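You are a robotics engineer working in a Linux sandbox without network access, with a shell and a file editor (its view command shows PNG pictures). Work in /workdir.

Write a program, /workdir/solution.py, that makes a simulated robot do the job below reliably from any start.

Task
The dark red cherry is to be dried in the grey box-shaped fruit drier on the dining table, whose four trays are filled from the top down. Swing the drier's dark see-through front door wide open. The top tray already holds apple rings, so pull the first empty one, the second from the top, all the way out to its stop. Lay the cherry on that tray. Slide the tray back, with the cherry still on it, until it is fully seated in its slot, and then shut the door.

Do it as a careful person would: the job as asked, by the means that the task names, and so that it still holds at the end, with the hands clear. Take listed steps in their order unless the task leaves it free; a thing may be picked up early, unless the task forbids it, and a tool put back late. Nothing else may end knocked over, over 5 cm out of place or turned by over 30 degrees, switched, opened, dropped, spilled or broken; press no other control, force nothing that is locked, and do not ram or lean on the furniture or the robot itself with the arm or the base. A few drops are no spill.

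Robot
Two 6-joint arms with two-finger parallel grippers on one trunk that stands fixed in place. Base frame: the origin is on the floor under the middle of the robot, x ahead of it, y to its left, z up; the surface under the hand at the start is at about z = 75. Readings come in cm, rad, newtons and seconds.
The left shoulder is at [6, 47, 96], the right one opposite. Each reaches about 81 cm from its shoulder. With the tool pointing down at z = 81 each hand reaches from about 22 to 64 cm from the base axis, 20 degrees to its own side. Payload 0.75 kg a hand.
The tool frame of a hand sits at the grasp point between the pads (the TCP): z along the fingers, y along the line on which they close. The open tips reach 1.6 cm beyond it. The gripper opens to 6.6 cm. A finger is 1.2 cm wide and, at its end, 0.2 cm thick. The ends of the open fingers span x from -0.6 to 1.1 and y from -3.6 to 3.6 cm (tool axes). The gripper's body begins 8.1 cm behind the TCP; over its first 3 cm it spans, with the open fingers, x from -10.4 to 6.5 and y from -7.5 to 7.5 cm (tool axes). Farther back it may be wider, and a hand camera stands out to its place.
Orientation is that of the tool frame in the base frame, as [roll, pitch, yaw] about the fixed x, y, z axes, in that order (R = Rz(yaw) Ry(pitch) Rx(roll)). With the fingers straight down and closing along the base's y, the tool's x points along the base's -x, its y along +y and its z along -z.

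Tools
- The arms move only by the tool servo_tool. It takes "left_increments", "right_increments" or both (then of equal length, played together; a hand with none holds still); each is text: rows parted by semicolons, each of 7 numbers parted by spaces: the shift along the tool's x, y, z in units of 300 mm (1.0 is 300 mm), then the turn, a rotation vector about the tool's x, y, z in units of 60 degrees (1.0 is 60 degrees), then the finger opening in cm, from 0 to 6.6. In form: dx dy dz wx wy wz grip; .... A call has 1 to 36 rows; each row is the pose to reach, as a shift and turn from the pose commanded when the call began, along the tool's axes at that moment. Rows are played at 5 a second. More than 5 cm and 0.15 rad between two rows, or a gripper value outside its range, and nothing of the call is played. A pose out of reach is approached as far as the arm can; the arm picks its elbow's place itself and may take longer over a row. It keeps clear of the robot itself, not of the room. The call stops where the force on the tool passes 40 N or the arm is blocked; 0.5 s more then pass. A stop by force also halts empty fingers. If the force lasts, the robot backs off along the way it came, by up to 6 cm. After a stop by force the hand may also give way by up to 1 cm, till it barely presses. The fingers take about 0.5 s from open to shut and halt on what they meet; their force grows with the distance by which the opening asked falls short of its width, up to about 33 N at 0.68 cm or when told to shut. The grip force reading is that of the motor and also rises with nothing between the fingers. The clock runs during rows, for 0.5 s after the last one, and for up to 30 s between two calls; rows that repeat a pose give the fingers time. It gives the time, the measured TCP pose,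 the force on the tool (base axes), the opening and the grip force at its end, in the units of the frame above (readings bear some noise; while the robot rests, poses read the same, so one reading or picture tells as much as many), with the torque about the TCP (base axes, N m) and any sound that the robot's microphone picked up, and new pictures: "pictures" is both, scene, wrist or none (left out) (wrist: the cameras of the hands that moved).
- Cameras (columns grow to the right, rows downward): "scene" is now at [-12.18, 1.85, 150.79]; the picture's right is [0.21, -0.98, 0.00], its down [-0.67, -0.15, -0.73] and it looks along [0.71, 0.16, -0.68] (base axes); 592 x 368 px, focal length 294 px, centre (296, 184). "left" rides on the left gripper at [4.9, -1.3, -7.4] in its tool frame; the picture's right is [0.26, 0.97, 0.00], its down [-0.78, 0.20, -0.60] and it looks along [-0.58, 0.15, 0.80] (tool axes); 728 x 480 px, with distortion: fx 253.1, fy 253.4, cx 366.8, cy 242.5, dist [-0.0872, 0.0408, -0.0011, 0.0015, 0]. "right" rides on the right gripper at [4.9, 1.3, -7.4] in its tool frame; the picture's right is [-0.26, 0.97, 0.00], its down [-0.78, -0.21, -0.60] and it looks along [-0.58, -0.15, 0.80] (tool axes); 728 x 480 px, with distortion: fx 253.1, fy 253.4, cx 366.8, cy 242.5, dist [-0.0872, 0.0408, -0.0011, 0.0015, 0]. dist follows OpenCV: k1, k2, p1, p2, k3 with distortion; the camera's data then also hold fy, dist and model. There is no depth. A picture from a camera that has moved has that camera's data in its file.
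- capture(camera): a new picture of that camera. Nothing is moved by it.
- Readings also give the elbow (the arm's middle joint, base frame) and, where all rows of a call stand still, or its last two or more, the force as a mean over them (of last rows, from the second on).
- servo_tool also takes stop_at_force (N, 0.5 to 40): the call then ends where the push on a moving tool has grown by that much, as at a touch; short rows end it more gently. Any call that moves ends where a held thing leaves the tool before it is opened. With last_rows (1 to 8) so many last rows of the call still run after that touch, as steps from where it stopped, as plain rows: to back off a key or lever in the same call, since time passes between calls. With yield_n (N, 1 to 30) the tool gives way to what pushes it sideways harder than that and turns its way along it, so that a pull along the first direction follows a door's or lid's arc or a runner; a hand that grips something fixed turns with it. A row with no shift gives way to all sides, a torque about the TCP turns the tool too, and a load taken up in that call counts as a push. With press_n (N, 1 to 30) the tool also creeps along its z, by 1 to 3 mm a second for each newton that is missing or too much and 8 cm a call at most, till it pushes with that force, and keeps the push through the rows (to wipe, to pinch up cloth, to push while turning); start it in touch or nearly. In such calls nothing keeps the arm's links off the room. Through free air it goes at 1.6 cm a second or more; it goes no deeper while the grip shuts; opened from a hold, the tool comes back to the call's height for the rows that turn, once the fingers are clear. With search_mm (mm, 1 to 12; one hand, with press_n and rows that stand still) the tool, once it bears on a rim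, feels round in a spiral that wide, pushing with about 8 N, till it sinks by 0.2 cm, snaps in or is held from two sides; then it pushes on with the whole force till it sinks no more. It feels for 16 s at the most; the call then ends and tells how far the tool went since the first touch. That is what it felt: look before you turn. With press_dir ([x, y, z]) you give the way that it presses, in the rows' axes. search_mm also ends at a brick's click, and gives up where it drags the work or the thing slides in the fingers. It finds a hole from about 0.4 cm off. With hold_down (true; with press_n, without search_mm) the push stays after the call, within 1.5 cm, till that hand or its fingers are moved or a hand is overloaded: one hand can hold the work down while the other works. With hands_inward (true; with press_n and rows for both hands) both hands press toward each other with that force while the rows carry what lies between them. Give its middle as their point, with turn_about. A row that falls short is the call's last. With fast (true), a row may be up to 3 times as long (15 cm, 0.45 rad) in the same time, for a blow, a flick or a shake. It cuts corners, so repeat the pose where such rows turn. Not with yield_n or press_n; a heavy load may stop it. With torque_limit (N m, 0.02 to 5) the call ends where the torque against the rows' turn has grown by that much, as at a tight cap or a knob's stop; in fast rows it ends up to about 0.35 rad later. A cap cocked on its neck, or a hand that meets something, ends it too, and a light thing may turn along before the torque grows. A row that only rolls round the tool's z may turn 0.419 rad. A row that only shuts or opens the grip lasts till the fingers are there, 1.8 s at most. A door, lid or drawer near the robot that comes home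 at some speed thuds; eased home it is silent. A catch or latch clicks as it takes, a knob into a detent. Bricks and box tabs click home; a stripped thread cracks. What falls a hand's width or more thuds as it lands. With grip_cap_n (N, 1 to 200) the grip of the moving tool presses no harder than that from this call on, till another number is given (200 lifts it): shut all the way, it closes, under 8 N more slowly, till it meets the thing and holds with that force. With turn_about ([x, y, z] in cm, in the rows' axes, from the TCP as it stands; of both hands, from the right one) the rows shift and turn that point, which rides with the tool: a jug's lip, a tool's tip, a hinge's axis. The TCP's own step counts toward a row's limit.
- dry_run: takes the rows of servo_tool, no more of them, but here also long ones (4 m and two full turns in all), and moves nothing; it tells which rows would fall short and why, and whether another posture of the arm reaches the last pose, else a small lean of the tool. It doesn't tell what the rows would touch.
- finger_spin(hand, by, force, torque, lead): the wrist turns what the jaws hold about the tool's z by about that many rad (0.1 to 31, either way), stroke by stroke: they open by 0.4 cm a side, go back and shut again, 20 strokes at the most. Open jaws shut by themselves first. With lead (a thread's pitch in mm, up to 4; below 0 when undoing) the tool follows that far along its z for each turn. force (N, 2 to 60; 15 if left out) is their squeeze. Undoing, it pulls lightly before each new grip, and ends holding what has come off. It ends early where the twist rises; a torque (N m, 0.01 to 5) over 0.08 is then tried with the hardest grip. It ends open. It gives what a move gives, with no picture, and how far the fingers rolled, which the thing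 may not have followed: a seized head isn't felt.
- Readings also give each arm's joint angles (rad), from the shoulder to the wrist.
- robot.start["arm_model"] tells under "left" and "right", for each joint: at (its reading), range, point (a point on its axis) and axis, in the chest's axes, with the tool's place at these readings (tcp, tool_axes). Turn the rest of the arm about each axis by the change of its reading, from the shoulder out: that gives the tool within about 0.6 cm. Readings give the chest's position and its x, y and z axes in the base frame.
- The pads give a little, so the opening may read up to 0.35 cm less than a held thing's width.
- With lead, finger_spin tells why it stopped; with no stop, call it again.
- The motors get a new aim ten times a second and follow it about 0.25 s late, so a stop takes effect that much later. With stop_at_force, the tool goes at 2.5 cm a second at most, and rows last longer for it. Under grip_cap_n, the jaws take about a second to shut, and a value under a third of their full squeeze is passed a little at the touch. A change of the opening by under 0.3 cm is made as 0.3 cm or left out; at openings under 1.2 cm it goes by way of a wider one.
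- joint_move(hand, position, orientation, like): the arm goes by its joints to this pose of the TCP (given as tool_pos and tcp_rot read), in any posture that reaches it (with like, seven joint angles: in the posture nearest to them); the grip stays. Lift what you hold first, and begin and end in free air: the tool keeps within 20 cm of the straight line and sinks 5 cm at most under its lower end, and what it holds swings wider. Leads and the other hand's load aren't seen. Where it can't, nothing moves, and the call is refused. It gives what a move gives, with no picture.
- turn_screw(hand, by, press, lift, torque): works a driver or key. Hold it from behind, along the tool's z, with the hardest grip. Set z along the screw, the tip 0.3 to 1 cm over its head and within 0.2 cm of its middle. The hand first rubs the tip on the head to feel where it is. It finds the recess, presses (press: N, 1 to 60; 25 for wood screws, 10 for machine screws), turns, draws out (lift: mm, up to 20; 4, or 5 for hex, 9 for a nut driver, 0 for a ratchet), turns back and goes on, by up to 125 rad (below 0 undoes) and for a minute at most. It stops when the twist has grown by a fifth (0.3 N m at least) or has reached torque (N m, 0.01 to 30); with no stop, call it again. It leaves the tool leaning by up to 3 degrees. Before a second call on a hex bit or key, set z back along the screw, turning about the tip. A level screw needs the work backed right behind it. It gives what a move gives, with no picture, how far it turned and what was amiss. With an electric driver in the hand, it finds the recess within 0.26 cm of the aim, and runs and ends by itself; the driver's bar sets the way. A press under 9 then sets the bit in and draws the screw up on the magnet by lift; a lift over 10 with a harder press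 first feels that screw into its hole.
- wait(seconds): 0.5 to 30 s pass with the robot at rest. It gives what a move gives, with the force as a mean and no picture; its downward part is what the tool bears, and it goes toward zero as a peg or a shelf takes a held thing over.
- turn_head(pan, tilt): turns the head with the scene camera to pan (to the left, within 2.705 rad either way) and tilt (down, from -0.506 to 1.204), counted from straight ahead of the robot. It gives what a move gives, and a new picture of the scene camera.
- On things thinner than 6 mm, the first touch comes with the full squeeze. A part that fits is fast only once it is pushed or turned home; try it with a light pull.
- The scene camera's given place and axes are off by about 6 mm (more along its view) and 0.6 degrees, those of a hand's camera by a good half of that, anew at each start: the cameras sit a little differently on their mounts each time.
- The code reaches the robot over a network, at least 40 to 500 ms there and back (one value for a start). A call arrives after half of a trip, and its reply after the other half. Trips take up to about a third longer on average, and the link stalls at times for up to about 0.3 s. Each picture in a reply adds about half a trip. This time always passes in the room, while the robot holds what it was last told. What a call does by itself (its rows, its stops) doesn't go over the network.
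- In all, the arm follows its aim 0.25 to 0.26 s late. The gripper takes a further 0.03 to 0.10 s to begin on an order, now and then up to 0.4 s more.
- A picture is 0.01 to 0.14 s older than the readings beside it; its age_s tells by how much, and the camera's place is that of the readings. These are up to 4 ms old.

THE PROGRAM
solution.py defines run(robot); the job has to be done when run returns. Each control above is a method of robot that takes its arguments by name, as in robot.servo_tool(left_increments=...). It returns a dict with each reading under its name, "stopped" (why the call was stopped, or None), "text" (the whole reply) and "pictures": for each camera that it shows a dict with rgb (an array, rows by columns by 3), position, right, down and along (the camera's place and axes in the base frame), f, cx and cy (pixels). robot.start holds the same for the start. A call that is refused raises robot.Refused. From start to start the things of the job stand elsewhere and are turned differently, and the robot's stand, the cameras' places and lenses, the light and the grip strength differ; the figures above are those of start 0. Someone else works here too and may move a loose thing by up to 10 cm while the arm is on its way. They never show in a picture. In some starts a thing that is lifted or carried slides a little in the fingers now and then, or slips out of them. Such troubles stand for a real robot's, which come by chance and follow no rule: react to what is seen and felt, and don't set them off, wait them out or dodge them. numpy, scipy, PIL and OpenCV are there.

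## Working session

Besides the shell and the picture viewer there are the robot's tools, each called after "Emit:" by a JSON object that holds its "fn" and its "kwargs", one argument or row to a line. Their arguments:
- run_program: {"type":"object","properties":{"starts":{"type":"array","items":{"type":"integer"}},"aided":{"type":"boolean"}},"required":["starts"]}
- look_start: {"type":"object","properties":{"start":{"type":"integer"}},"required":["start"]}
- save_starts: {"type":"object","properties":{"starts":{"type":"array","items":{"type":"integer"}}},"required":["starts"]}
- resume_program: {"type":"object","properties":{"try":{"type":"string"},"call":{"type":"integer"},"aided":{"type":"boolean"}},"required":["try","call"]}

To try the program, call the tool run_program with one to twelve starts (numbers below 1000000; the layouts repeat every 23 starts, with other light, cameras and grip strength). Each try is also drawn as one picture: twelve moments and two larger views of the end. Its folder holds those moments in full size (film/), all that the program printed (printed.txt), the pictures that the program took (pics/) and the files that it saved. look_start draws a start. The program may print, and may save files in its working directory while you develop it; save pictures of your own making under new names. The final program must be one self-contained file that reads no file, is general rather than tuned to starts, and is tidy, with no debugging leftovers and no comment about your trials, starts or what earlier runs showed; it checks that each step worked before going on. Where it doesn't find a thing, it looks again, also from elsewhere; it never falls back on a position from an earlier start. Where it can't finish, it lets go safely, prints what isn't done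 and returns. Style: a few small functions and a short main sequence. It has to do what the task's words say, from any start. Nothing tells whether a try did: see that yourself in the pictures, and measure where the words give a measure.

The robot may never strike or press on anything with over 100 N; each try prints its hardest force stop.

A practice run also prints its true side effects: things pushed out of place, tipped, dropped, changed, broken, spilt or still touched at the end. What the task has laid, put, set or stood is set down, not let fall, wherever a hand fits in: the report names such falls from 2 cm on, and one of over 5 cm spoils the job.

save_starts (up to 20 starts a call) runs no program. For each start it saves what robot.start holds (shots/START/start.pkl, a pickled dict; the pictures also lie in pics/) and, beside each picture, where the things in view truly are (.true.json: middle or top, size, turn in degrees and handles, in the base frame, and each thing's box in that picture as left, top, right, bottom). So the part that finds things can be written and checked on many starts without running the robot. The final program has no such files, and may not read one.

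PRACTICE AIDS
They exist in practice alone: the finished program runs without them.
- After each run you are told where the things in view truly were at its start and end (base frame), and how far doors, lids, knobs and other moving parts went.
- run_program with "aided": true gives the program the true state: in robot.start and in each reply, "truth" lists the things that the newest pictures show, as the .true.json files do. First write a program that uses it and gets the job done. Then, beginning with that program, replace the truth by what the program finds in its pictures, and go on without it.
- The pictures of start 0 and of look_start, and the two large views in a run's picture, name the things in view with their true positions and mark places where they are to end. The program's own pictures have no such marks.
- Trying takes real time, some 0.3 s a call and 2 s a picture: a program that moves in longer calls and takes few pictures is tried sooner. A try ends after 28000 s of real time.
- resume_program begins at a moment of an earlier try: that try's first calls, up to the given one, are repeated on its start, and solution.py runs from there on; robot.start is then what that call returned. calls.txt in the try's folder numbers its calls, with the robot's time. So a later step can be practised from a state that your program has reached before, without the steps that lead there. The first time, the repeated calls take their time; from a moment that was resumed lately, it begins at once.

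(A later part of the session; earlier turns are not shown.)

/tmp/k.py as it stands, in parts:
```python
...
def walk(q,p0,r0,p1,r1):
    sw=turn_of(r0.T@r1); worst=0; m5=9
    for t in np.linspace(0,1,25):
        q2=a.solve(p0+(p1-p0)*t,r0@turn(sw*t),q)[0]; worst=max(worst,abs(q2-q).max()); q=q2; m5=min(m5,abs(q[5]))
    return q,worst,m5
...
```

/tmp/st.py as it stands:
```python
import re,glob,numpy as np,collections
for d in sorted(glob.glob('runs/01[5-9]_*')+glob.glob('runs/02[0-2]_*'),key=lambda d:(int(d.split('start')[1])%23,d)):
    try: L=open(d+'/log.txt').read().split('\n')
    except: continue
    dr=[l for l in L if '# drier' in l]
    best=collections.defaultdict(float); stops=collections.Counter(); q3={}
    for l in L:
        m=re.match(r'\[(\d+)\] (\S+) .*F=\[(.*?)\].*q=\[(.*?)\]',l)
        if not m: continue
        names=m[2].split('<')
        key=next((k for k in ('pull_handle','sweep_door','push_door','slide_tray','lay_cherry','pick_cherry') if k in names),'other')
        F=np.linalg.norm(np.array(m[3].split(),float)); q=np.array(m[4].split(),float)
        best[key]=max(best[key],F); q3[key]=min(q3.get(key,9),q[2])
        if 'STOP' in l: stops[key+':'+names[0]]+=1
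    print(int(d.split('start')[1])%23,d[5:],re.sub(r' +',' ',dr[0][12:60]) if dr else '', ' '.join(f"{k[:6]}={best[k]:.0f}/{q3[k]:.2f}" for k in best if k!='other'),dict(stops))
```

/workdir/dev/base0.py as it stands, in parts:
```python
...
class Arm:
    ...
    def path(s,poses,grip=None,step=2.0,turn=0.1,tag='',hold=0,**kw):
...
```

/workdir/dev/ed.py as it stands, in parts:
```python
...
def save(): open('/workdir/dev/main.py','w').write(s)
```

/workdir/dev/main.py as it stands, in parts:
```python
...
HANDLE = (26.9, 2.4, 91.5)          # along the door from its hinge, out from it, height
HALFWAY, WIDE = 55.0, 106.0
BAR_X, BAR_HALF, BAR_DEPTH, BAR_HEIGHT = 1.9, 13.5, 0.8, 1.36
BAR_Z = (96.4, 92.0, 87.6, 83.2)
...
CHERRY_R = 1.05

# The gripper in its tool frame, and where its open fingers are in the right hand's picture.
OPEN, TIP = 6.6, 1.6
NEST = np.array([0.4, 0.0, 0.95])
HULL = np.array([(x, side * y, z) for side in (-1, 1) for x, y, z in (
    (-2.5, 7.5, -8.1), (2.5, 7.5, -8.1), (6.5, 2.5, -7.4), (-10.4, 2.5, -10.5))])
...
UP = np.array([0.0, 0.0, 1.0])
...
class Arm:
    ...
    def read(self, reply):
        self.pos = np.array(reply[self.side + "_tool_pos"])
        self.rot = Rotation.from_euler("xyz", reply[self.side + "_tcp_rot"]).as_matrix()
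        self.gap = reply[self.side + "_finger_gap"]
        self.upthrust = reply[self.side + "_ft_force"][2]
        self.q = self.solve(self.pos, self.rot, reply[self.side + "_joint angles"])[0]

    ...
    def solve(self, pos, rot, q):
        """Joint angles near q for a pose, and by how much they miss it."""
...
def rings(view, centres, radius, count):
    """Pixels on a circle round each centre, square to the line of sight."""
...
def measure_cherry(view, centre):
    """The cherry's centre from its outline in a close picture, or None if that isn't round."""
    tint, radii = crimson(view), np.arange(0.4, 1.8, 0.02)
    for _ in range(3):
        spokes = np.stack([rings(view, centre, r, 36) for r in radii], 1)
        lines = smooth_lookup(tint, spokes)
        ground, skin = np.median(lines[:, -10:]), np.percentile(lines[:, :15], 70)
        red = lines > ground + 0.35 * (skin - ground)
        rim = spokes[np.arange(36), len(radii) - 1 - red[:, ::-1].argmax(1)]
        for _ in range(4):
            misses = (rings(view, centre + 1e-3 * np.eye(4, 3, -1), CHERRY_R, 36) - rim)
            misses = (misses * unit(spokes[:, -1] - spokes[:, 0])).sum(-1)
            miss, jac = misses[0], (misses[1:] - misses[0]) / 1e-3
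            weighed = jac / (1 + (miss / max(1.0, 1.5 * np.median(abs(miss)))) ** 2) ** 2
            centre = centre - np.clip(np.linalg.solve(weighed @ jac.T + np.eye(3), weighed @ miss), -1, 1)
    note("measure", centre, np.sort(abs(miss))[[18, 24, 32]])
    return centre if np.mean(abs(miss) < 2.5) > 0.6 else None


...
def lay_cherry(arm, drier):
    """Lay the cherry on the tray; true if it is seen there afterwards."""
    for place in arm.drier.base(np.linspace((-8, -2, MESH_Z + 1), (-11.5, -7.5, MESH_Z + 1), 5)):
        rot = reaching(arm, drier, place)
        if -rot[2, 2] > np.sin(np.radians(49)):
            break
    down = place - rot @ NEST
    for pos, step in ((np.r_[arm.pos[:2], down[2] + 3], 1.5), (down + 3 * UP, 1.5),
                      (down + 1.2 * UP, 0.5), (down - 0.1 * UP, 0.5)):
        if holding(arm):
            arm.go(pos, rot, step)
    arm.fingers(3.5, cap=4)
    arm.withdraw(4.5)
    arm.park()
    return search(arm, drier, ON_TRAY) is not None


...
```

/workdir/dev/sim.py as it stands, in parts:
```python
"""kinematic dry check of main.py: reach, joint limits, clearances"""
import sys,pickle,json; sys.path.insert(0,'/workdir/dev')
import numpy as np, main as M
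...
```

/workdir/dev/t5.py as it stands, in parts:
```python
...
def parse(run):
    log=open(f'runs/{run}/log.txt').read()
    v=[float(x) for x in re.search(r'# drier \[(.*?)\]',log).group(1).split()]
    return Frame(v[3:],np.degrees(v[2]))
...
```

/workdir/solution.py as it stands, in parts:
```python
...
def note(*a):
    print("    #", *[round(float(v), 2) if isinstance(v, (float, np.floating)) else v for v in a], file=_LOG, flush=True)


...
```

Emit:
{"fn": "run_program", "kwargs": {
  "starts": [118,10,5,112,3,26,0,110],
  "aided": true
}}

```text
start 118: the program ran to its end; ended at 298 s after 113 calls; force stops 0; side effects: none; picture: runs/024_start118/film.png
truly, at the start (base frame, cm): fruit drier door middle [63.3, 7.8, 91.2], turned to 0.2 degrees (shut 0.0, open 110.0); cherry middle [36.7, -10.8, 76.0], turned -55.0 degrees; raclette cheese slice middle [52.0, -18.0, 77.7], turned -48.0 degrees; raclette cheese slice middle [52.0, -18.0, 77.1], turned -62.0 degrees; raclette cheese slice middle [52.0, -18.0, 76.5], turned -76.0 degrees; raclette cheese slice middle [52.0, -18.0, 75.9], turned -90.0 degrees; cheese plate middle [52.0, -18.0, 75.9], turned -90.0 degrees
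truly, at the end (base frame, cm): fruit drier door middle [63.2, 7.9, 91.2], turned to 0.0 degrees (shut 0.0, open 110.0); fruit drier upper tray middle [76.1, 8.0, 91.2], slid to 0.0 (shut 0.0, open 18.0); fruit drier upper tray top [77.9, 8.0, 91.3], turned 89.0 degrees; bread roll middle [49.0, -35.5, 77.3]; fork middle [52.0, 40.5, 75.1], turned -90.0 degrees; fork middle [51.0, -44.5, 75.1], turned -90.0 degrees
truly, parts that move: fruit drier door turns from 0 (shut) to 110 (open) degrees: 0.2 at the start, -0 to 109.6 on the way, 0 at the end; fruit drier heat dial turns from 0 (shut) to 200 (open) degrees: 0 at the start, 0 to 0 on the way, 0 at the end; pepper mill head turns from 0 (shut) to 360 (open) degrees: -0 at the start, -0 to -0 on the way, -0 at the end; fruit drier upper tray slides from 0 (shut) to 180 (open) mm: 0.4 at the start, -0 to 180 on the way, 0 at the end; fruit drier top tray slides from 0 (shut) to 180 (open) mm: 0.5 at the start, 0.5 to 0.5 on the way, 0.5 at the end; fruit drier lower tray slides from 0 (shut) to 180 (open) mm: 0.2 at the start, 0.2 to 0.2 on the way, 0.2 at the end; fruit drier bottom tray slides from 0 (shut) to 180 (open) mm: 0 at the start, 0 to 0 on the way, 0 at the end
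Done: the cherry is on the second tray, and tray and door are shut.

start 10: the program ran to its end; ended at 284 s after 109 calls; force stops 0; side effects: none; picture: runs/024_start10/film.png
truly, at the start (base frame, cm): fruit drier door middle [58.3, 2.8, 91.2], turned to 0.2 degrees (shut 0.0, open 110.0); cherry middle [41.5, 2.3, 76.0], turned -3.0 degrees; raclette cheese slice middle [47.0, -23.0, 77.7], turned -48.0 degrees; raclette cheese slice middle [47.0, -23.0, 77.1], turned -62.0 degrees; raclette cheese slice middle [47.0, -23.0, 76.5], turned -76.0 degrees; raclette cheese slice middle [47.0, -23.0, 75.9], turned -90.0 degrees; cheese plate middle [47.0, -23.0, 75.9], turned -90.0 degrees; fruit drier heat dial middle [56.9, -6.0, 78.2], turned to 0.0 degrees (shut 0.0, open 200.0)
truly, at the end (base frame, cm): fruit drier door middle [58.3, 3.0, 91.2], turned to 0.0 degrees (shut 0.0, open 110.0); fruit drier upper tray middle [71.1, 3.1, 91.2], slid to 0.0 (shut 0.0, open 18.0); fruit drier upper tray top [72.9, 3.0, 91.3], turned 89.0 degrees; bread roll middle [44.0, -40.5, 77.3]; fork middle [47.0, 35.5, 75.1], turned -90.0 degrees; fork middle [46.0, -49.5, 75.1], turned -90.0 degrees; raclette cheese slice middle [47.0, -23.0, 77.7], turned -48.0 degrees; raclette cheese slice middle [47.0, -23.0, 77.1], turned -62.0 degrees; raclette cheese slice middle [47.0, -23.0, 76.5], turned -76.0 degrees; bread roll middle [55.0, -40.5, 77.3]; raclette cheese slice middle [47.0, -23.0, 75.9], turned -90.0 degrees; cheese plate middle [47.0, -23.0, 75.9], turned -90.0 degrees
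truly, parts that move: fruit drier door turns from 0 (shut) to 110 (open) degrees: 0.2 at the start, -0 to 107.8 on the way, 0 at the end; fruit drier heat dial turns from 0 (shut) to 200 (open) degrees: 0 at the start, 0 to 0 on the way, 0 at the end; pepper mill head turns from 0 (shut) to 360 (open) degrees: -0 at the start, -0 to -0 on the way, -0 at the end; fruit drier upper tray slides from 0 (shut) to 180 (open) mm: 0.4 at the start, -0 to 180 on the way, 0 at the end; fruit drier top tray slides from 0 (shut) to 180 (open) mm: 0.5 at the start, -0 to 0.5 on the way, 0 at the end; fruit drier lower tray slides from 0 (shut) to 180 (open) mm: 0.2 at the start, 0.2 to 0.2 on the way, 0.2 at the end; fruit drier bottom tray slides from 0 (shut) to 180 (open) mm: 0 at the start, 0 to 0 on the way, 0 at the end
Done: the cherry is on the second tray, and tray and door are shut.

start 5: the program ran to its end; ended at 300 s after 118 calls; force stops 0; side effects: none; picture: runs/024_start5/film.png
truly, at the start (base frame, cm): fruit drier door middle [53.3, 7.8, 91.2], turned to 0.2 degrees (shut 0.0, open 110.0); cherry middle [38.4, -2.2, 76.0], turned 15.0 degrees; raclette cheese slice middle [42.0, -18.0, 77.7], turned -48.0 degrees; raclette cheese slice middle [42.0, -18.0, 77.1], turned -62.0 degrees; raclette cheese slice middle [42.0, -18.0, 76.5], turned -76.0 degrees; raclette cheese slice middle [42.0, -18.0, 75.9], turned -90.0 degrees; cheese plate middle [42.0, -18.0, 75.9], turned -90.0 degrees; fruit drier heat dial middle [51.9, -1.0, 78.2], turned to 0.0 degrees (shut 0.0, open 200.0); bread roll middle [39.0, -35.5, 77.3]
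truly, at the end (base frame, cm): fruit drier door middle [53.2, 7.9, 91.2], turned to 0.0 degrees (shut 0.0, open 110.0); fruit drier upper tray middle [66.1, 8.0, 91.2], slid to 0.0 (shut 0.0, open 18.0); fruit drier upper tray top [67.9, 8.0, 91.3], turned 89.0 degrees; bread roll middle [39.0, -35.5, 77.3]; fork middle [41.0, -44.5, 75.1], turned -90.0 degrees; fork middle [42.0, 40.5, 75.1], turned -90.0 degrees; bread roll middle [50.0, -35.5, 77.3]; wine glass middle [61.0, 37.0, 83.2], turned -90.0 degrees; dinner plate middle [41.0, -60.0, 75.9], turned -90.0 degrees; raclette cheese slice middle [42.0, -18.0, 77.7], turned -48.0 degrees; raclette cheese slice middle [42.0, -18.0, 77.1], turned -62.0 degrees; raclette cheese slice middle [42.0, -18.0, 76.5], turned -76.0 degrees; raclette cheese slice middle [42.0, -18.0, 75.9], turned -90.0 degrees; cheese plate middle [42.0, -18.0, 75.9], turned -90.0 degrees
truly, parts that move: fruit drier door turns from 0 (shut) to 110 (open) degrees: 0.2 at the start, -0 to 106.3 on the way, 0 at the end; fruit drier heat dial turns from 0 (shut) to 200 (open) degrees: 0 at the start, 0 to 0 on the way, 0 at the end; pepper mill head turns from 0 (shut) to 360 (open) degrees: -0 at the start, -0 to -0 on the way, -0 at the end; fruit drier upper tray slides from 0 (shut) to 180 (open) mm: 0.4 at the start, -0 to 180 on the way, 0 at the end; fruit drier top tray slides from 0 (shut) to 180 (open) mm: 0.5 at the start, -0 to 0.5 on the way, 0 at the end; fruit drier lower tray slides from 0 (shut) to 180 (open) mm: 0.2 at the start, 0.2 to 0.2 on the way, 0.2 at the end; fruit drier bottom tray slides from 0 (shut) to 180 (open) mm: 0 at the start, 0 to 0 on the way, 0 at the end
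Done: the cherry is on the second tray, and tray and door are shut.

start 112: the program ran to its end; ended at 305 s after 109 calls; force stops 1, the hardest at 40 N; side effects: none; picture: runs/024_start112/film.png
truly, at the start (base frame, cm): fruit drier door middle [53.3, 7.8, 91.2], turned to 0.2 degrees (shut 0.0, open 110.0); cherry middle [24.0, 0.0, 76.0], turned -111.0 degrees; raclette cheese slice middle [42.0, -18.0, 77.7], turned -48.0 degrees; raclette cheese slice middle [42.0, -18.0, 77.1], turned -62.0 degrees; raclette cheese slice middle [42.0, -18.0, 76.5], turned -76.0 degrees; raclette cheese slice middle [42.0, -18.0, 75.9], turned -90.0 degrees; cheese plate middle [42.0, -18.0, 75.9], turned -90.0 degrees; fruit drier heat dial middle [52.0, -1.0, 78.2], turned to 0.0 degrees (shut 0.0, open 200.0); bread roll middle [39.0, -35.5, 77.3]
truly, at the end (base frame, cm): fruit drier door middle [53.2, 8.0, 91.2], turned to 0.0 degrees (shut 0.0, open 110.0); fruit drier upper tray middle [66.0, 8.1, 91.2], slid to 0.0 (shut 0.0, open 18.0); fruit drier upper tray top [67.8, 8.0, 91.3], turned 89.0 degrees; bread roll middle [39.0, -35.5, 77.3]; fork middle [42.0, 40.5, 75.1], turned -90.0 degrees; fork middle [41.0, -44.5, 75.1], turned -90.0 degrees; bread roll middle [50.0, -35.5, 77.3]; raclette cheese slice middle [42.0, -18.0, 77.7], turned -48.0 degrees; wine glass middle [61.0, 37.0, 83.2], turned -90.0 degrees; raclette cheese slice middle [42.0, -18.0, 77.1], turned -62.0 degrees; dinner plate middle [41.0, -60.0, 75.9], turned -90.0 degrees; raclette cheese slice middle [42.0, -18.0, 76.5], turned -76.0 degrees; raclette cheese slice middle [42.0, -18.0, 75.9], turned -90.0 degrees; cheese plate middle [42.0, -18.0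, 75.9], turned -90.0 degrees
truly, parts that move: fruit drier door turns from 0 (shut) to 110 (open) degrees: 0.2 at the start, 0 to 107.5 on the way, 0 at the end; fruit drier heat dial turns from 0 (shut) to 200 (open) degrees: 0 at the start, 0 to 0 on the way, 0 at the end; pepper mill head turns from 0 (shut) to 360 (open) degrees: -0 at the start, -0 to -0 on the way, -0 at the end; fruit drier upper tray slides from 0 (shut) to 180 (open) mm: 0.4 at the start, -0 to 180 on the way, 0 at the end; fruit drier top tray slides from 0 (shut) to 180 (open) mm: 0.5 at the start, -0 to 0.5 on the way, 0 at the end; fruit drier lower tray slides from 0 (shut) to 180 (open) mm: 0.2 at the start, 0.2 to 0.2 on the way, 0.2 at the end; fruit drier bottom tray slides from 0 (shut) to 180 (open) mm: 0 at the start, 0 to 0 on the way, 0 at the end
Done: the cherry is on the second tray, and tray and door are shut.

start 3: the program ran to its end; ended at 308 s after 109 calls; force stops 0; side effects: none; picture: runs/024_start3/film.png
truly, at the start (base frame, cm): fruit drier door middle [63.3, 7.8, 91.2], turned to 0.2 degrees (shut 0.0, open 110.0); cherry middle [36.7, -10.8, 76.0], turned -55.0 degrees; raclette cheese slice middle [52.0, -18.0, 77.7], turned -48.0 degrees; raclette cheese slice middle [52.0, -18.0, 77.1], turned -62.0 degrees; raclette cheese slice middle [52.0, -18.0, 76.5], turned -76.0 degrees; raclette cheese slice middle [52.0, -18.0, 75.9], turned -90.0 degrees; cheese plate middle [52.0, -18.0, 75.9], turned -90.0 degrees
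truly, at the end (base frame, cm): fruit drier door middle [63.2, 8.0, 91.2], turned to 0.0 degrees (shut 0.0, open 110.0); fruit drier upper tray middle [76.0, 8.1, 91.2], slid to 0.0 (shut 0.0, open 18.0); fruit drier upper tray top [77.8, 8.0, 91.3], turned 89.0 degrees; bread roll middle [49.0, -35.5, 77.3]; fork middle [52.0, 40.5, 75.1], turned -90.0 degrees; fork middle [51.0, -44.5, 75.1], turned -90.0 degrees
truly, parts that move: fruit drier door turns from 0 (shut) to 110 (open) degrees: 0.2 at the start, -0 to 106.1 on the way, 0 at the end; fruit drier heat dial turns from 0 (shut) to 200 (open) degrees: 0 at the start, 0 to 0 on the way, 0 at the end; pepper mill head turns from 0 (shut) to 360 (open) degrees: -0 at the start, -0 to -0 on the way, -0 at the end; fruit drier upper tray slides from 0 (shut) to 180 (open) mm: 0.4 at the start, -0 to 180 on the way, 0 at the end; fruit drier top tray slides from 0 (shut) to 180 (open) mm: 0.5 at the start, -0 to 0.5 on the way, 0 at the end; fruit drier lower tray slides from 0 (shut) to 180 (open) mm: 0.2 at the start, 0.2 to 0.2 on the way, 0.2 at the end; fruit drier bottom tray slides from 0 (shut) to 180 (open) mm: 0 at the start, 0 to 0 on the way, 0 at the end
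Done: the cherry is on the second tray, and tray and door are shut.

start 26: the program ran to its end; ended at 294 s after 109 calls; force stops 1, the hardest at 40 N; side effects: none; picture: runs/024_start26/film.png
truly, at the start (base frame, cm): fruit drier door middle [63.3, 7.8, 91.2], turned to 0.2 degrees (shut 0.0, open 110.0); cherry middle [36.7, -10.8, 76.0], turned -55.0 degrees; raclette cheese slice middle [52.0, -18.0, 77.7], turned -48.0 degrees; raclette cheese slice middle [52.0, -18.0, 77.1], turned -62.0 degrees; raclette cheese slice middle [52.0, -18.0, 76.5], turned -76.0 degrees; raclette cheese slice middle [52.0, -18.0, 75.9], turned -90.0 degrees; cheese plate middle [52.0, -18.0, 75.9], turned -90.0 degrees
truly, at the end (base frame, cm): fruit drier door middle [63.4, 7.7, 91.2], turned to 0.0 degrees (shut 0.0, open 110.0); fruit drier upper tray middle [76.2, 8.0, 91.2], slid to 0.0 (shut 0.0, open 18.0); fruit drier upper tray top [78.0, 8.0, 91.3], turned 90.0 degrees; bread roll middle [49.0, -35.5, 77.3]; fork middle [51.0, -44.5, 75.1], turned -90.0 degrees; fork middle [52.0, 40.5, 75.1], turned -90.0 degrees
truly, parts that move: fruit drier door turns from 0 (shut) to 110 (open) degrees: 0.2 at the start, -0 to 107 on the way, 0 at the end; fruit drier heat dial turns from 0 (shut) to 200 (open) degrees: 0 at the start, 0 to 0 on the way, 0 at the end; pepper mill head turns from 0 (shut) to 360 (open) degrees: -0 at the start, -0 to -0 on the way, -0 at the end; fruit drier upper tray slides from 0 (shut) to 180 (open) mm: 0.4 at the start, -0 to 180 on the way, 0 at the end; fruit drier top tray slides from 0 (shut) to 180 (open) mm: 0.5 at the start, 0.5 to 0.5 on the way, 0.5 at the end; fruit drier lower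 tray slides from 0 (shut) to 180 (open) mm: 0.2 at the start, 0.2 to 0.2 on the way, 0.2 at the end; fruit drier bottom tray slides from 0 (shut) to 180 (open) mm: 0 at the start, 0 to 0 on the way, 0 at the end
Done: the cherry is on the second tray, and tray and door are shut.

start 0: the program ran to its end; ended at 287 s after 109 calls; force stops 0; side effects: none; picture: runs/024_start0/film.png
truly, at the start (base frame, cm): fruit drier door middle [58.3, 2.8, 91.2], turned to 0.2 degrees (shut 0.0, open 110.0); cherry middle [50.1, -0.6, 76.0], turned 108.0 degrees; raclette cheese slice middle [47.0, -23.0, 77.7], turned -48.0 degrees; raclette cheese slice middle [47.0, -23.0, 77.1], turned -62.0 degrees; raclette cheese slice middle [47.0, -23.0, 76.5], turned -76.0 degrees; raclette cheese slice middle [47.0, -23.0, 75.9], turned -90.0 degrees; cheese plate middle [47.0, -23.0, 75.9], turned -90.0 degrees; fruit drier heat dial middle [57.0, -6.0, 78.2], turned to 0.0 degrees (shut 0.0, open 200.0)
truly, at the end (base frame, cm): fruit drier door middle [58.2, 3.0, 91.2], turned to -0.0 degrees (shut 0.0, open 110.0); fruit drier upper tray middle [71.0, 3.1, 91.2], slid to 0.0 (shut 0.0, open 18.0); fruit drier upper tray top [72.8, 3.0, 91.3], turned 89.0 degrees; bread roll middle [44.0, -40.5, 77.3]; fork middle [47.0, 35.5, 75.1], turned -90.0 degrees; raclette cheese slice middle [47.0, -23.0, 77.7], turned -48.0 degrees; fork middle [46.0, -49.5, 75.1], turned -90.0 degrees; raclette cheese slice middle [47.0, -23.0, 77.1], turned -62.0 degrees; raclette cheese slice middle [47.0, -23.0, 76.5], turned -76.0 degrees; bread roll middle [55.0, -40.5, 77.3]; raclette cheese slice middle [47.0, -23.0, 75.9], turned -90.0 degrees; cheese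 plate middle [47.0, -23.0, 75.9], turned -90.0 degrees
truly, parts that move: fruit drier door turns from 0 (shut) to 110 (open) degrees: 0.2 at the start, -0 to 110 on the way, -0 at the end; fruit drier heat dial turns from 0 (shut) to 200 (open) degrees: 0 at the start, 0 to 0 on the way, 0 at the end; pepper mill head turns from 0 (shut) to 360 (open) degrees: -0 at the start, -0 to -0 on the way, -0 at the end; fruit drier upper tray slides from 0 (shut) to 180 (open) mm: 0.4 at the start, 0 to 180 on the way, 0 at the end; fruit drier top tray slides from 0 (shut) to 180 (open) mm: 0.5 at the start, 0.5 to 0.5 on the way, 0.5 at the end; fruit drier lower tray slides from 0 (shut) to 180 (open) mm: 0.2 at the start, 0.2 to 0.2 on the way, 0.2 at the end; fruit drier bottom tray slides from 0 (shut) to 180 (open) mm: 0 at the start, 0 to 0 on the way, 0 at the end
Done: the cherry is on the second tray, and tray and door are shut.

start 110: the program ran to its end; ended at 285 s after 109 calls; force stops 0; side effects: none; picture: runs/024_start110/film.png
truly, at the start (base frame, cm): fruit drier door middle [53.3, 7.8, 91.2], turned to 0.2 degrees (shut 0.0, open 110.0); cherry middle [46.3, 2.8, 76.0], turned -143.0 degrees; raclette cheese slice middle [42.0, -18.0, 77.7], turned -48.0 degrees; raclette cheese slice middle [42.0, -18.0, 77.1], turned -62.0 degrees; raclette cheese slice middle [42.0, -18.0, 76.5], turned -76.0 degrees; raclette cheese slice middle [42.0, -18.0, 75.9], turned -90.0 degrees; cheese plate middle [42.0, -18.0, 75.9], turned -90.0 degrees; fruit drier heat dial middle [51.9, -1.0, 78.2], turned to 0.0 degrees (shut 0.0, open 200.0); fork middle [42.0, 40.5, 75.1], turned -90.0 degrees; wine glass middle [61.0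, 37.0, 83.2], turned -90.0 degrees; bread roll middle [39.0, -35.5, 77.3]
truly, at the end (base frame, cm): fruit drier door middle [53.2, 7.9, 91.2], turned to 0.0 degrees (shut 0.0, open 110.0); fruit drier upper tray middle [66.1, 8.0, 91.2], slid to 0.0 (shut 0.0, open 18.0); fruit drier upper tray top [67.9, 8.0, 91.3], turned 89.0 degrees; bread roll middle [39.0, -35.5, 77.3]; fork middle [42.0, 40.5, 75.1], turned -90.0 degrees; fork middle [41.0, -44.5, 75.1], turned -90.0 degrees; bread roll middle [50.0, -35.5, 77.3]; wine glass middle [61.0, 37.0, 83.2], turned -90.0 degrees; raclette cheese slice middle [42.0, -18.0, 77.7], turned -48.0 degrees; raclette cheese slice middle [42.0, -18.0, 77.1], turned -62.0 degrees; dinner plate middle [41.0, -60.0, 75.9], turned -90.0 degrees; raclette cheese slice middle [42.0, -18.0, 76.5], turned -76.0 degrees; raclette cheese slice middle [42.0, -18.0, 75.9], turned -90.0 degrees; cheese plate middle [42.0, -18.0, 75.9], turned -90.0 degrees
truly, parts that move: fruit drier door turns from 0 (shut) to 110 (open) degrees: 0.2 at the start, 0 to 107.3 on the way, 0 at the end; fruit drier heat dial turns from 0 (shut) to 200 (open) degrees: 0 at the start, 0 to 0 on the way, 0 at the end; pepper mill head turns from 0 (shut) to 360 (open) degrees: -0 at the start, -0 to -0 on the way, -0 at the end; fruit drier upper tray slides from 0 (shut) to 180 (open) mm: 0.4 at the start, 0 to 180 on the way, 0 at the end; fruit drier top tray slides from 0 (shut) to 180 (open) mm: 0.5 at the start, 0.5 to 0.5 on the way, 0.5 at the end; fruit drier lower tray slides from 0 (shut) to 180 (open) mm: 0.2 at the start, 0.2 to 0.2 on the way, 0.2 at the end; fruit drier bottom tray slides from 0 (shut) to 180 (open) mm: 0 at the start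, 0 to 0 on the way, 0 at the end
Done: the cherry is on the second tray, and tray and door are shut.
```

```bash
cd /workdir; python3 /tmp/ct.py 'runs/024_*'; grep -H STOP runs/024_*/log.txt | cut -c1-260; sed -i "s#glob.glob('runs/01\[5-9\]_\*')+glob.glob('runs/02\[0-2\]_\*')#glob.glob(__import__('sys').argv[1])#" /tmp/st.py; python3 /tmp/st.py 'runs/024_*'; for s in 118 26 0; do grep -A2 -E "lay_cherry" runs/024_start$s/log.txt | grep -E "T cherry|fingers" | cut -c1-150; done
```

```text
024_start0    dip=60 xy=[49.66 -0.94] low=74.96 errz=-0.12 dF=  0.7 zs=[76.34 76.05   nan] off=[-0.06  0.15 -0.11] ['2.05'] 
024_start10   dip=70 xy=[41.78  2.35] low=75.21 errz= 0.07 dF= -0.3 zs=[75.57 75.58 75.71] off=[0.11 0.06 0.03] ['2.11'] 
024_start110  dip=60 xy=[46.26  3.56] low=75.08 errz= 0.01 dF=  0.9 zs=[76.54 76.18 76.19] off=[ 0.3  -0.07 -0.17] ['1.97'] 
024_start112  dip=78 xy=[24.39  0.81] low=75.08 errz=-0.13 dF=  1.9 zs=[75.55 75.71 75.66] off=[ 0.17  0.08 -0.17] ['1.91'] 
024_start118  dip=78 xy=[ 37.16 -11.28] low=75.15 errz=-0.07 dF= -0.5 zs=[75.63 75.63 75.69] off=[-0.11  0.17 -0.05] ['2.04'] 
024_start26   dip=78 xy=[ 37.09 -11.66] low=75.20 errz=-0.00 dF=  1.8 zs=[75.87 75.85 75.87] off=[-0.1   0.09  0.02] ['2.05'] 
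024_start3    dip=78 xy=[ 36.81 -11.63] low=75.15 errz=-0.06 dF=  1.3 zs=[75.54 75.6  75.66] off=[-0.14  0.19 -0.04] ['2.07'] 
024_start5    dip=78 xy=[29.32 -3.5 ] low=75.31 errz= 0.10 dF=  1.6 zs=[75.67 75.25 75.52] off=[-0.05 -0.02  0.11] ['2.0'] 
runs/024_start112/log.txt:[85] slide_tray<move_tray<stow_tray t=223.6 L n=7 p=[53.83  8.21 91.65] F=[-5.4  3.2  0.6] gap=1.51 gf=32.6 q=[ 0.85  0.59  1.66 -1.99  0.59  0.77] STOP stopped in row 7 (left hand): the force on the tool passed its limit at 40 N (the
runs/024_start26/log.txt:[85] slide_tray<move_tray<stow_tray t=214.1 L n=7 p=[63.11  9.04 91.91] F=[-3.2  0.8  2.8] gap=1.63 gf=33.1 q=[ 0.7   0.76  1.33 -1.89  0.43  0.54] STOP stopped in row 7 (left hand): the force on the tool passed its limit at 40 N (the 
0 024_start0 [-0. 0. -0.01 57.48 3.52 -0. ] 0.81 pull_h=22/1.33 sweep_=26/0.91 pick_c=23/1.12 slide_=31/1.33 lay_ch=27/1.03 push_d=18/1.55 {}
3 024_start118 [ 0. 0. -0. 62.35 9.16 0. ] 0.78 pull_h=28/1.16 sweep_=28/0.90 pick_c=17/1.67 slide_=39/1.31 lay_ch=28/1.05 push_d=24/1.09 {}
3 024_start26 [ 0. 0. -0. 63.02 7.76 0. ] 0.78 pull_h=26/1.20 sweep_=27/0.92 pick_c=18/1.71 slide_=30/1.33 lay_ch=28/1.03 push_d=23/1.14 {'slide_tray:slide_tray': 1}
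3 024_start3 [-0. -0. -0.01 62.58 7.15 -0. ] 0.78 pull_h=27/1.13 sweep_=27/0.92 pick_c=19/1.72 slide_=38/1.30 lay_ch=29/1.02 push_d=23/1.12 {}
5 024_start5 [-0. -0. -0.01 53.29 7.14 -0. ] 0.82 pull_h=26/1.13 sweep_=27/0.89 pick_c=23/1.29 slide_=37/1.65 lay_ch=29/1.01 push_d=19/1.55 {}
10 024_start10 [ 0. 0. 0. 58.32 3.49 0. ] 0.8 pull_h=27/1.40 sweep_=28/0.93 pick_c=24/1.08 slide_=39/1.22 lay_ch=26/1.03 push_d=17/1.58 {}
18 024_start110 [ 0. 0. -0.01 52.68 7.83 0. ] 0.83 pull_h=27/1.01 sweep_=26/0.90 pick_c=24/1.03 slide_=33/1.72 lay_ch=25/0.99 push_d=17/1.44 {}
20 024_start112 [-0. 0. -0.02 52.64 7.64 -0. ] 0.79 pull_h=28/0.99 sweep_=28/0.92 pick_c=17/1.52 slide_=34/1.66 lay_ch=26/1.03 push_d=18/1.41 {'slide_tray:slide_tray': 1}
        T cherry [38.7, -8.0, 96.1]
        T cherry [51.9, 1.4, 95.4]
        T cherry [52.1, 1.3, 94.1]
        T cherry [52.3, 1.4, 92.9]
[73] fingers<lay_cherry<load_tray t=175.5 R n=2 p=[52.73  0.58 93.58] F=[3.2 3.9 7.1] gap=3.46 gf=0.2 q=[ 0.89  0.72  1.09 -0.56  0.65  0.78]
        T cherry [51.2, 1.3, 92.3]
[75] fingers<withdraw<lay_cherry<load_tray t=177.9 R n=2 p=[52.6   0.64 93.36] F=[-3.1 -6.1  3.9] gap=4.46 gf=0.1 q=[ 0.89  0.72  1.1  -0.55  0.65  0.
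        T cherry [39.6, -9.1, 96.0]
        T cherry [52.1, 1.0, 95.8]
        T cherry [52.2, 0.8, 94.0]
        T cherry [52.1, 1.0, 93.0]
[69] fingers<lay_cherry<load_tray t=172.2 R n=2 p=[52.31  0.11 93.5 ] F=[4.2 5.6 6.8] gap=3.46 gf=0.0 q=[ 0.88  0.71  1.09 -0.48  0.68  0.71]
        T cherry [50.9, 0.9, 92.3]
[71] fingers<withdraw<lay_cherry<load_tray t=174.7 R n=2 p=[52.3   0.08 93.26] F=[-7.5 -8.4  2. ] gap=4.48 gf=0.2 q=[ 0.88  0.71  1.09 -0.48  0.68  0.
        T cherry [34.3, -13.5, 95.7]
        T cherry [49.8, 0.7, 95.5]
        T cherry [49.7, 0.4, 93.8]
        T cherry [49.7, 0.9, 92.6]
[69] fingers<lay_cherry<load_tray t=168.2 R n=2 p=[49.19  0.56 93.36] F=[-2.  -2.   3.3] gap=3.46 gf=0.1 q=[ 0.91  0.68  1.1  -0.38  0.77  0.62]
        T cherry [49.8, 1.0, 92.3]
[71] fingers<withdraw<lay_cherry<load_tray t=170.4 R n=2 p=[49.18  0.53 93.3 ] F=[-6.  -8.2  0.9] gap=4.46 gf=0.1 q=[ 0.91  0.68  1.1  -0.38  0.78  0.
```

View /workdir/runs/024_start118/film.png

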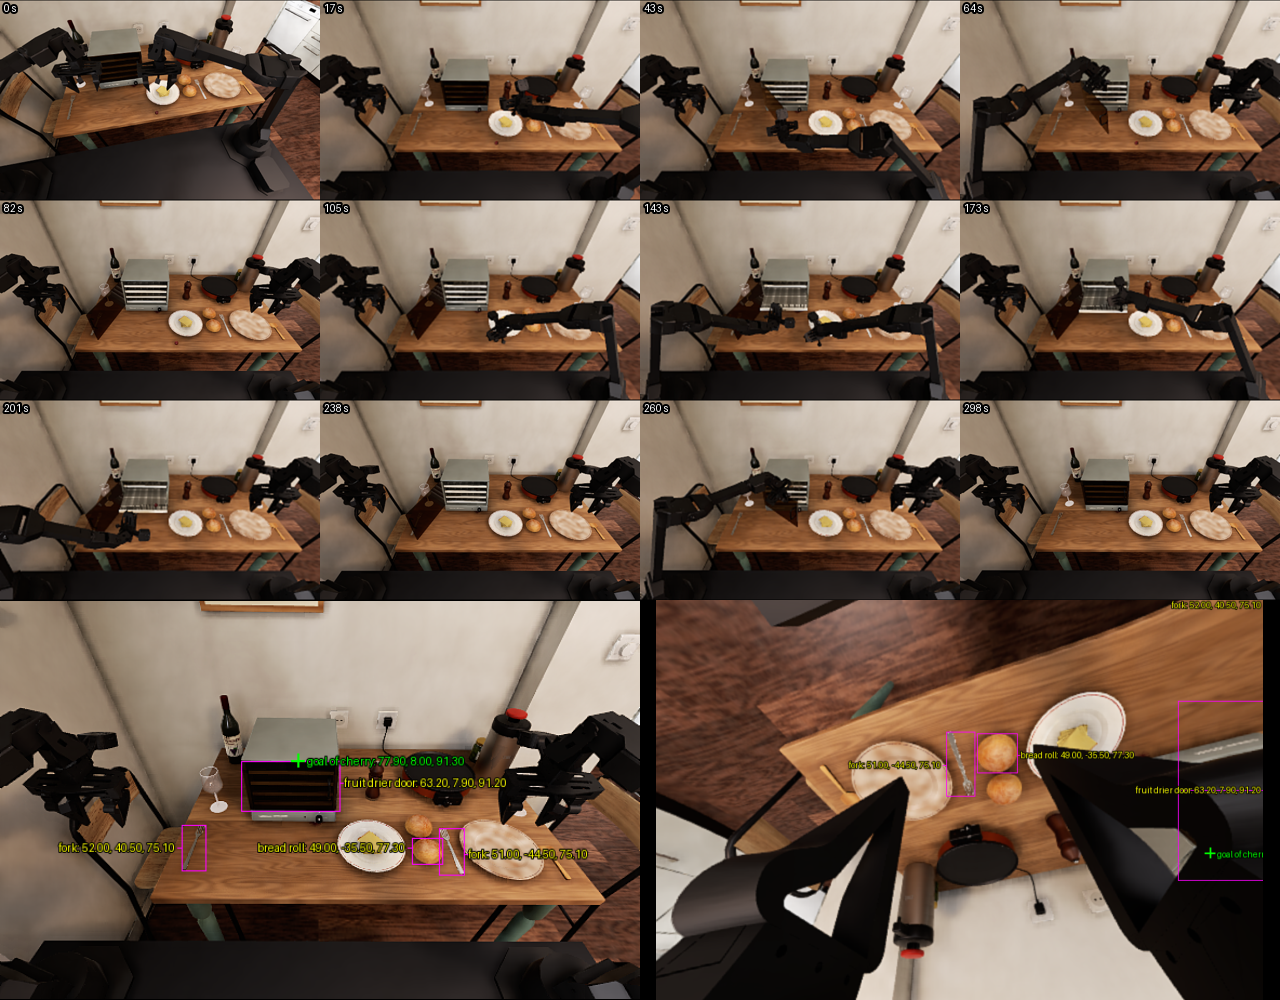

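```bash
cd /workdir; cp dev/main.py dev/main_v3.py; cat > dev/final.sh <<'E'
cd /workdir; grep -v '^ *note(' dev/main.py > solution.py; python3 -m py_compile solution.py; awk 'length>100{print FILENAME": "FNR": "$0}' solution.py; grep -n "note" solution.py; wc -l solution.py
E
sh dev/final.sh; python3 -m pyflakes solution.py 2>&1 | head; python3 - <<'E'
import ast,collections
t=ast.parse(open('/workdir/solution.py').read())
used=collections.Counter(n.id for n in ast.walk(t) if isinstance(n,ast.Name) and isinstance(n.ctx,ast.Load))+collections.Counter(n.attr for n in ast.walk(t) if isinstance(n,ast.Attribute) and isinstance(n.ctx,ast.Load))
defs={n.name for n in ast.walk(t) if isinstance(n,(ast.FunctionDef,ast.ClassDef))}|{n.id for n in ast.walk(t) if isinstance(n,ast.Name) and isinstance(n.ctx,ast.Store)}|{n.attr for n in ast.walk(t) if isinstance(n,ast.Attribute) and isinstance(n.ctx,ast.Store)}|{a.arg for n in ast.walk(t) if isinstance(n,ast.arguments) for a in n.args}
print([d for d in defs if not used[d]])
for f in ast.walk(t):
    if isinstance(f,ast.FunctionDef):
        ld={n.id for n in ast.walk(f) if isinstance(n,ast.Name) and isinstance(n.ctx,ast.Load)}
        st={n.id for n in ast.walk(f) if isinstance(n,ast.Name) and isinstance(n.ctx,ast.Store)}|{a.arg for a in f.args.args}
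        if st-ld-{'_','self'}: print(f.name,st-ld-{'_'})
E
```

```text
solution.py: 325:     """Points and tangents along chains of corners, each walked with the brighter side on the right."""
solution.py: 475:     """That one of the places where the picture shows a crimson ball of the cherry's size, or None."""
solution.py: 500:             centre = centre - np.clip(np.linalg.solve(weighed @ jac.T + np.eye(3), weighed @ miss), -1, 1)
solution.py: 563:     """Push the door with the fingertips, above its handle, till it clicks or holds the hand back."""
813 solution.py
python3.13: No module named pyflakes
['_', '__init__', 'run']
```

```bash
cd /workdir; cat > /tmp/e.py <<'E'
import sys; sys.path.insert(0,'/workdir/dev'); from ed import *
rep('"""Points and tangents along chains of corners, each walked with the brighter side on the right."""',
    '"""Points and tangents along chains of corners, walked with the brighter side on the right."""')
rep('''"""That one of the places where the picture shows a crimson ball of the cherry's size, or None."""''',
    '''"""The place, of those given, that shows a crimson ball of the cherry's size, or None."""''')
rep('''            centre = centre - np.clip(np.linalg.solve(weighed @ jac.T + np.eye(3), weighed @ miss), -1, 1)
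''','''            step = np.linalg.solve(weighed @ jac.T + np.eye(3), weighed @ miss)
            centre = centre - np.clip(step, -1, 1)
''')
rep('misses = (rings(view, centre + 1e-3 * np.eye(4, 3, -1), CHERRY_R, 36) - rim)','misses = rings(view, centre + 1e-3 * np.eye(4, 3, -1), CHERRY_R, 36) - rim')
rep('"""Push the door with the fingertips, above its handle, till it clicks or holds the hand back."""',
    '"""Push the door with the fingertips, above its handle, till it clicks or holds them back."""')
rep("(down - 0.1 * UP, 0.5)","(down - 0.2 * UP, 0.5)")
rep("# The gripper in its tool frame, and where its open fingers are in the right hand's picture.\nOPEN, TIP = 6.6, 1.6\nNEST = np.array([0.4, 0.0, 0.95])\n",
    "# The gripper in its tool frame, and where its open fingers are in the right hand's picture.\nOPEN, TIP = 6.6, 1.6\nNEST = np.array([0.4, 0.0, 0.95])   # the cherry's place between the pads\n")
rep("HALFWAY, WIDE = 55.0, 106.0\n","HALFWAY, WIDE = 55.0, 106.0         # door angles: where the hands change over, and wide open\n")
save()
E
python3 /tmp/e.py; sh dev/final.sh
```

```text
814 solution.py
```

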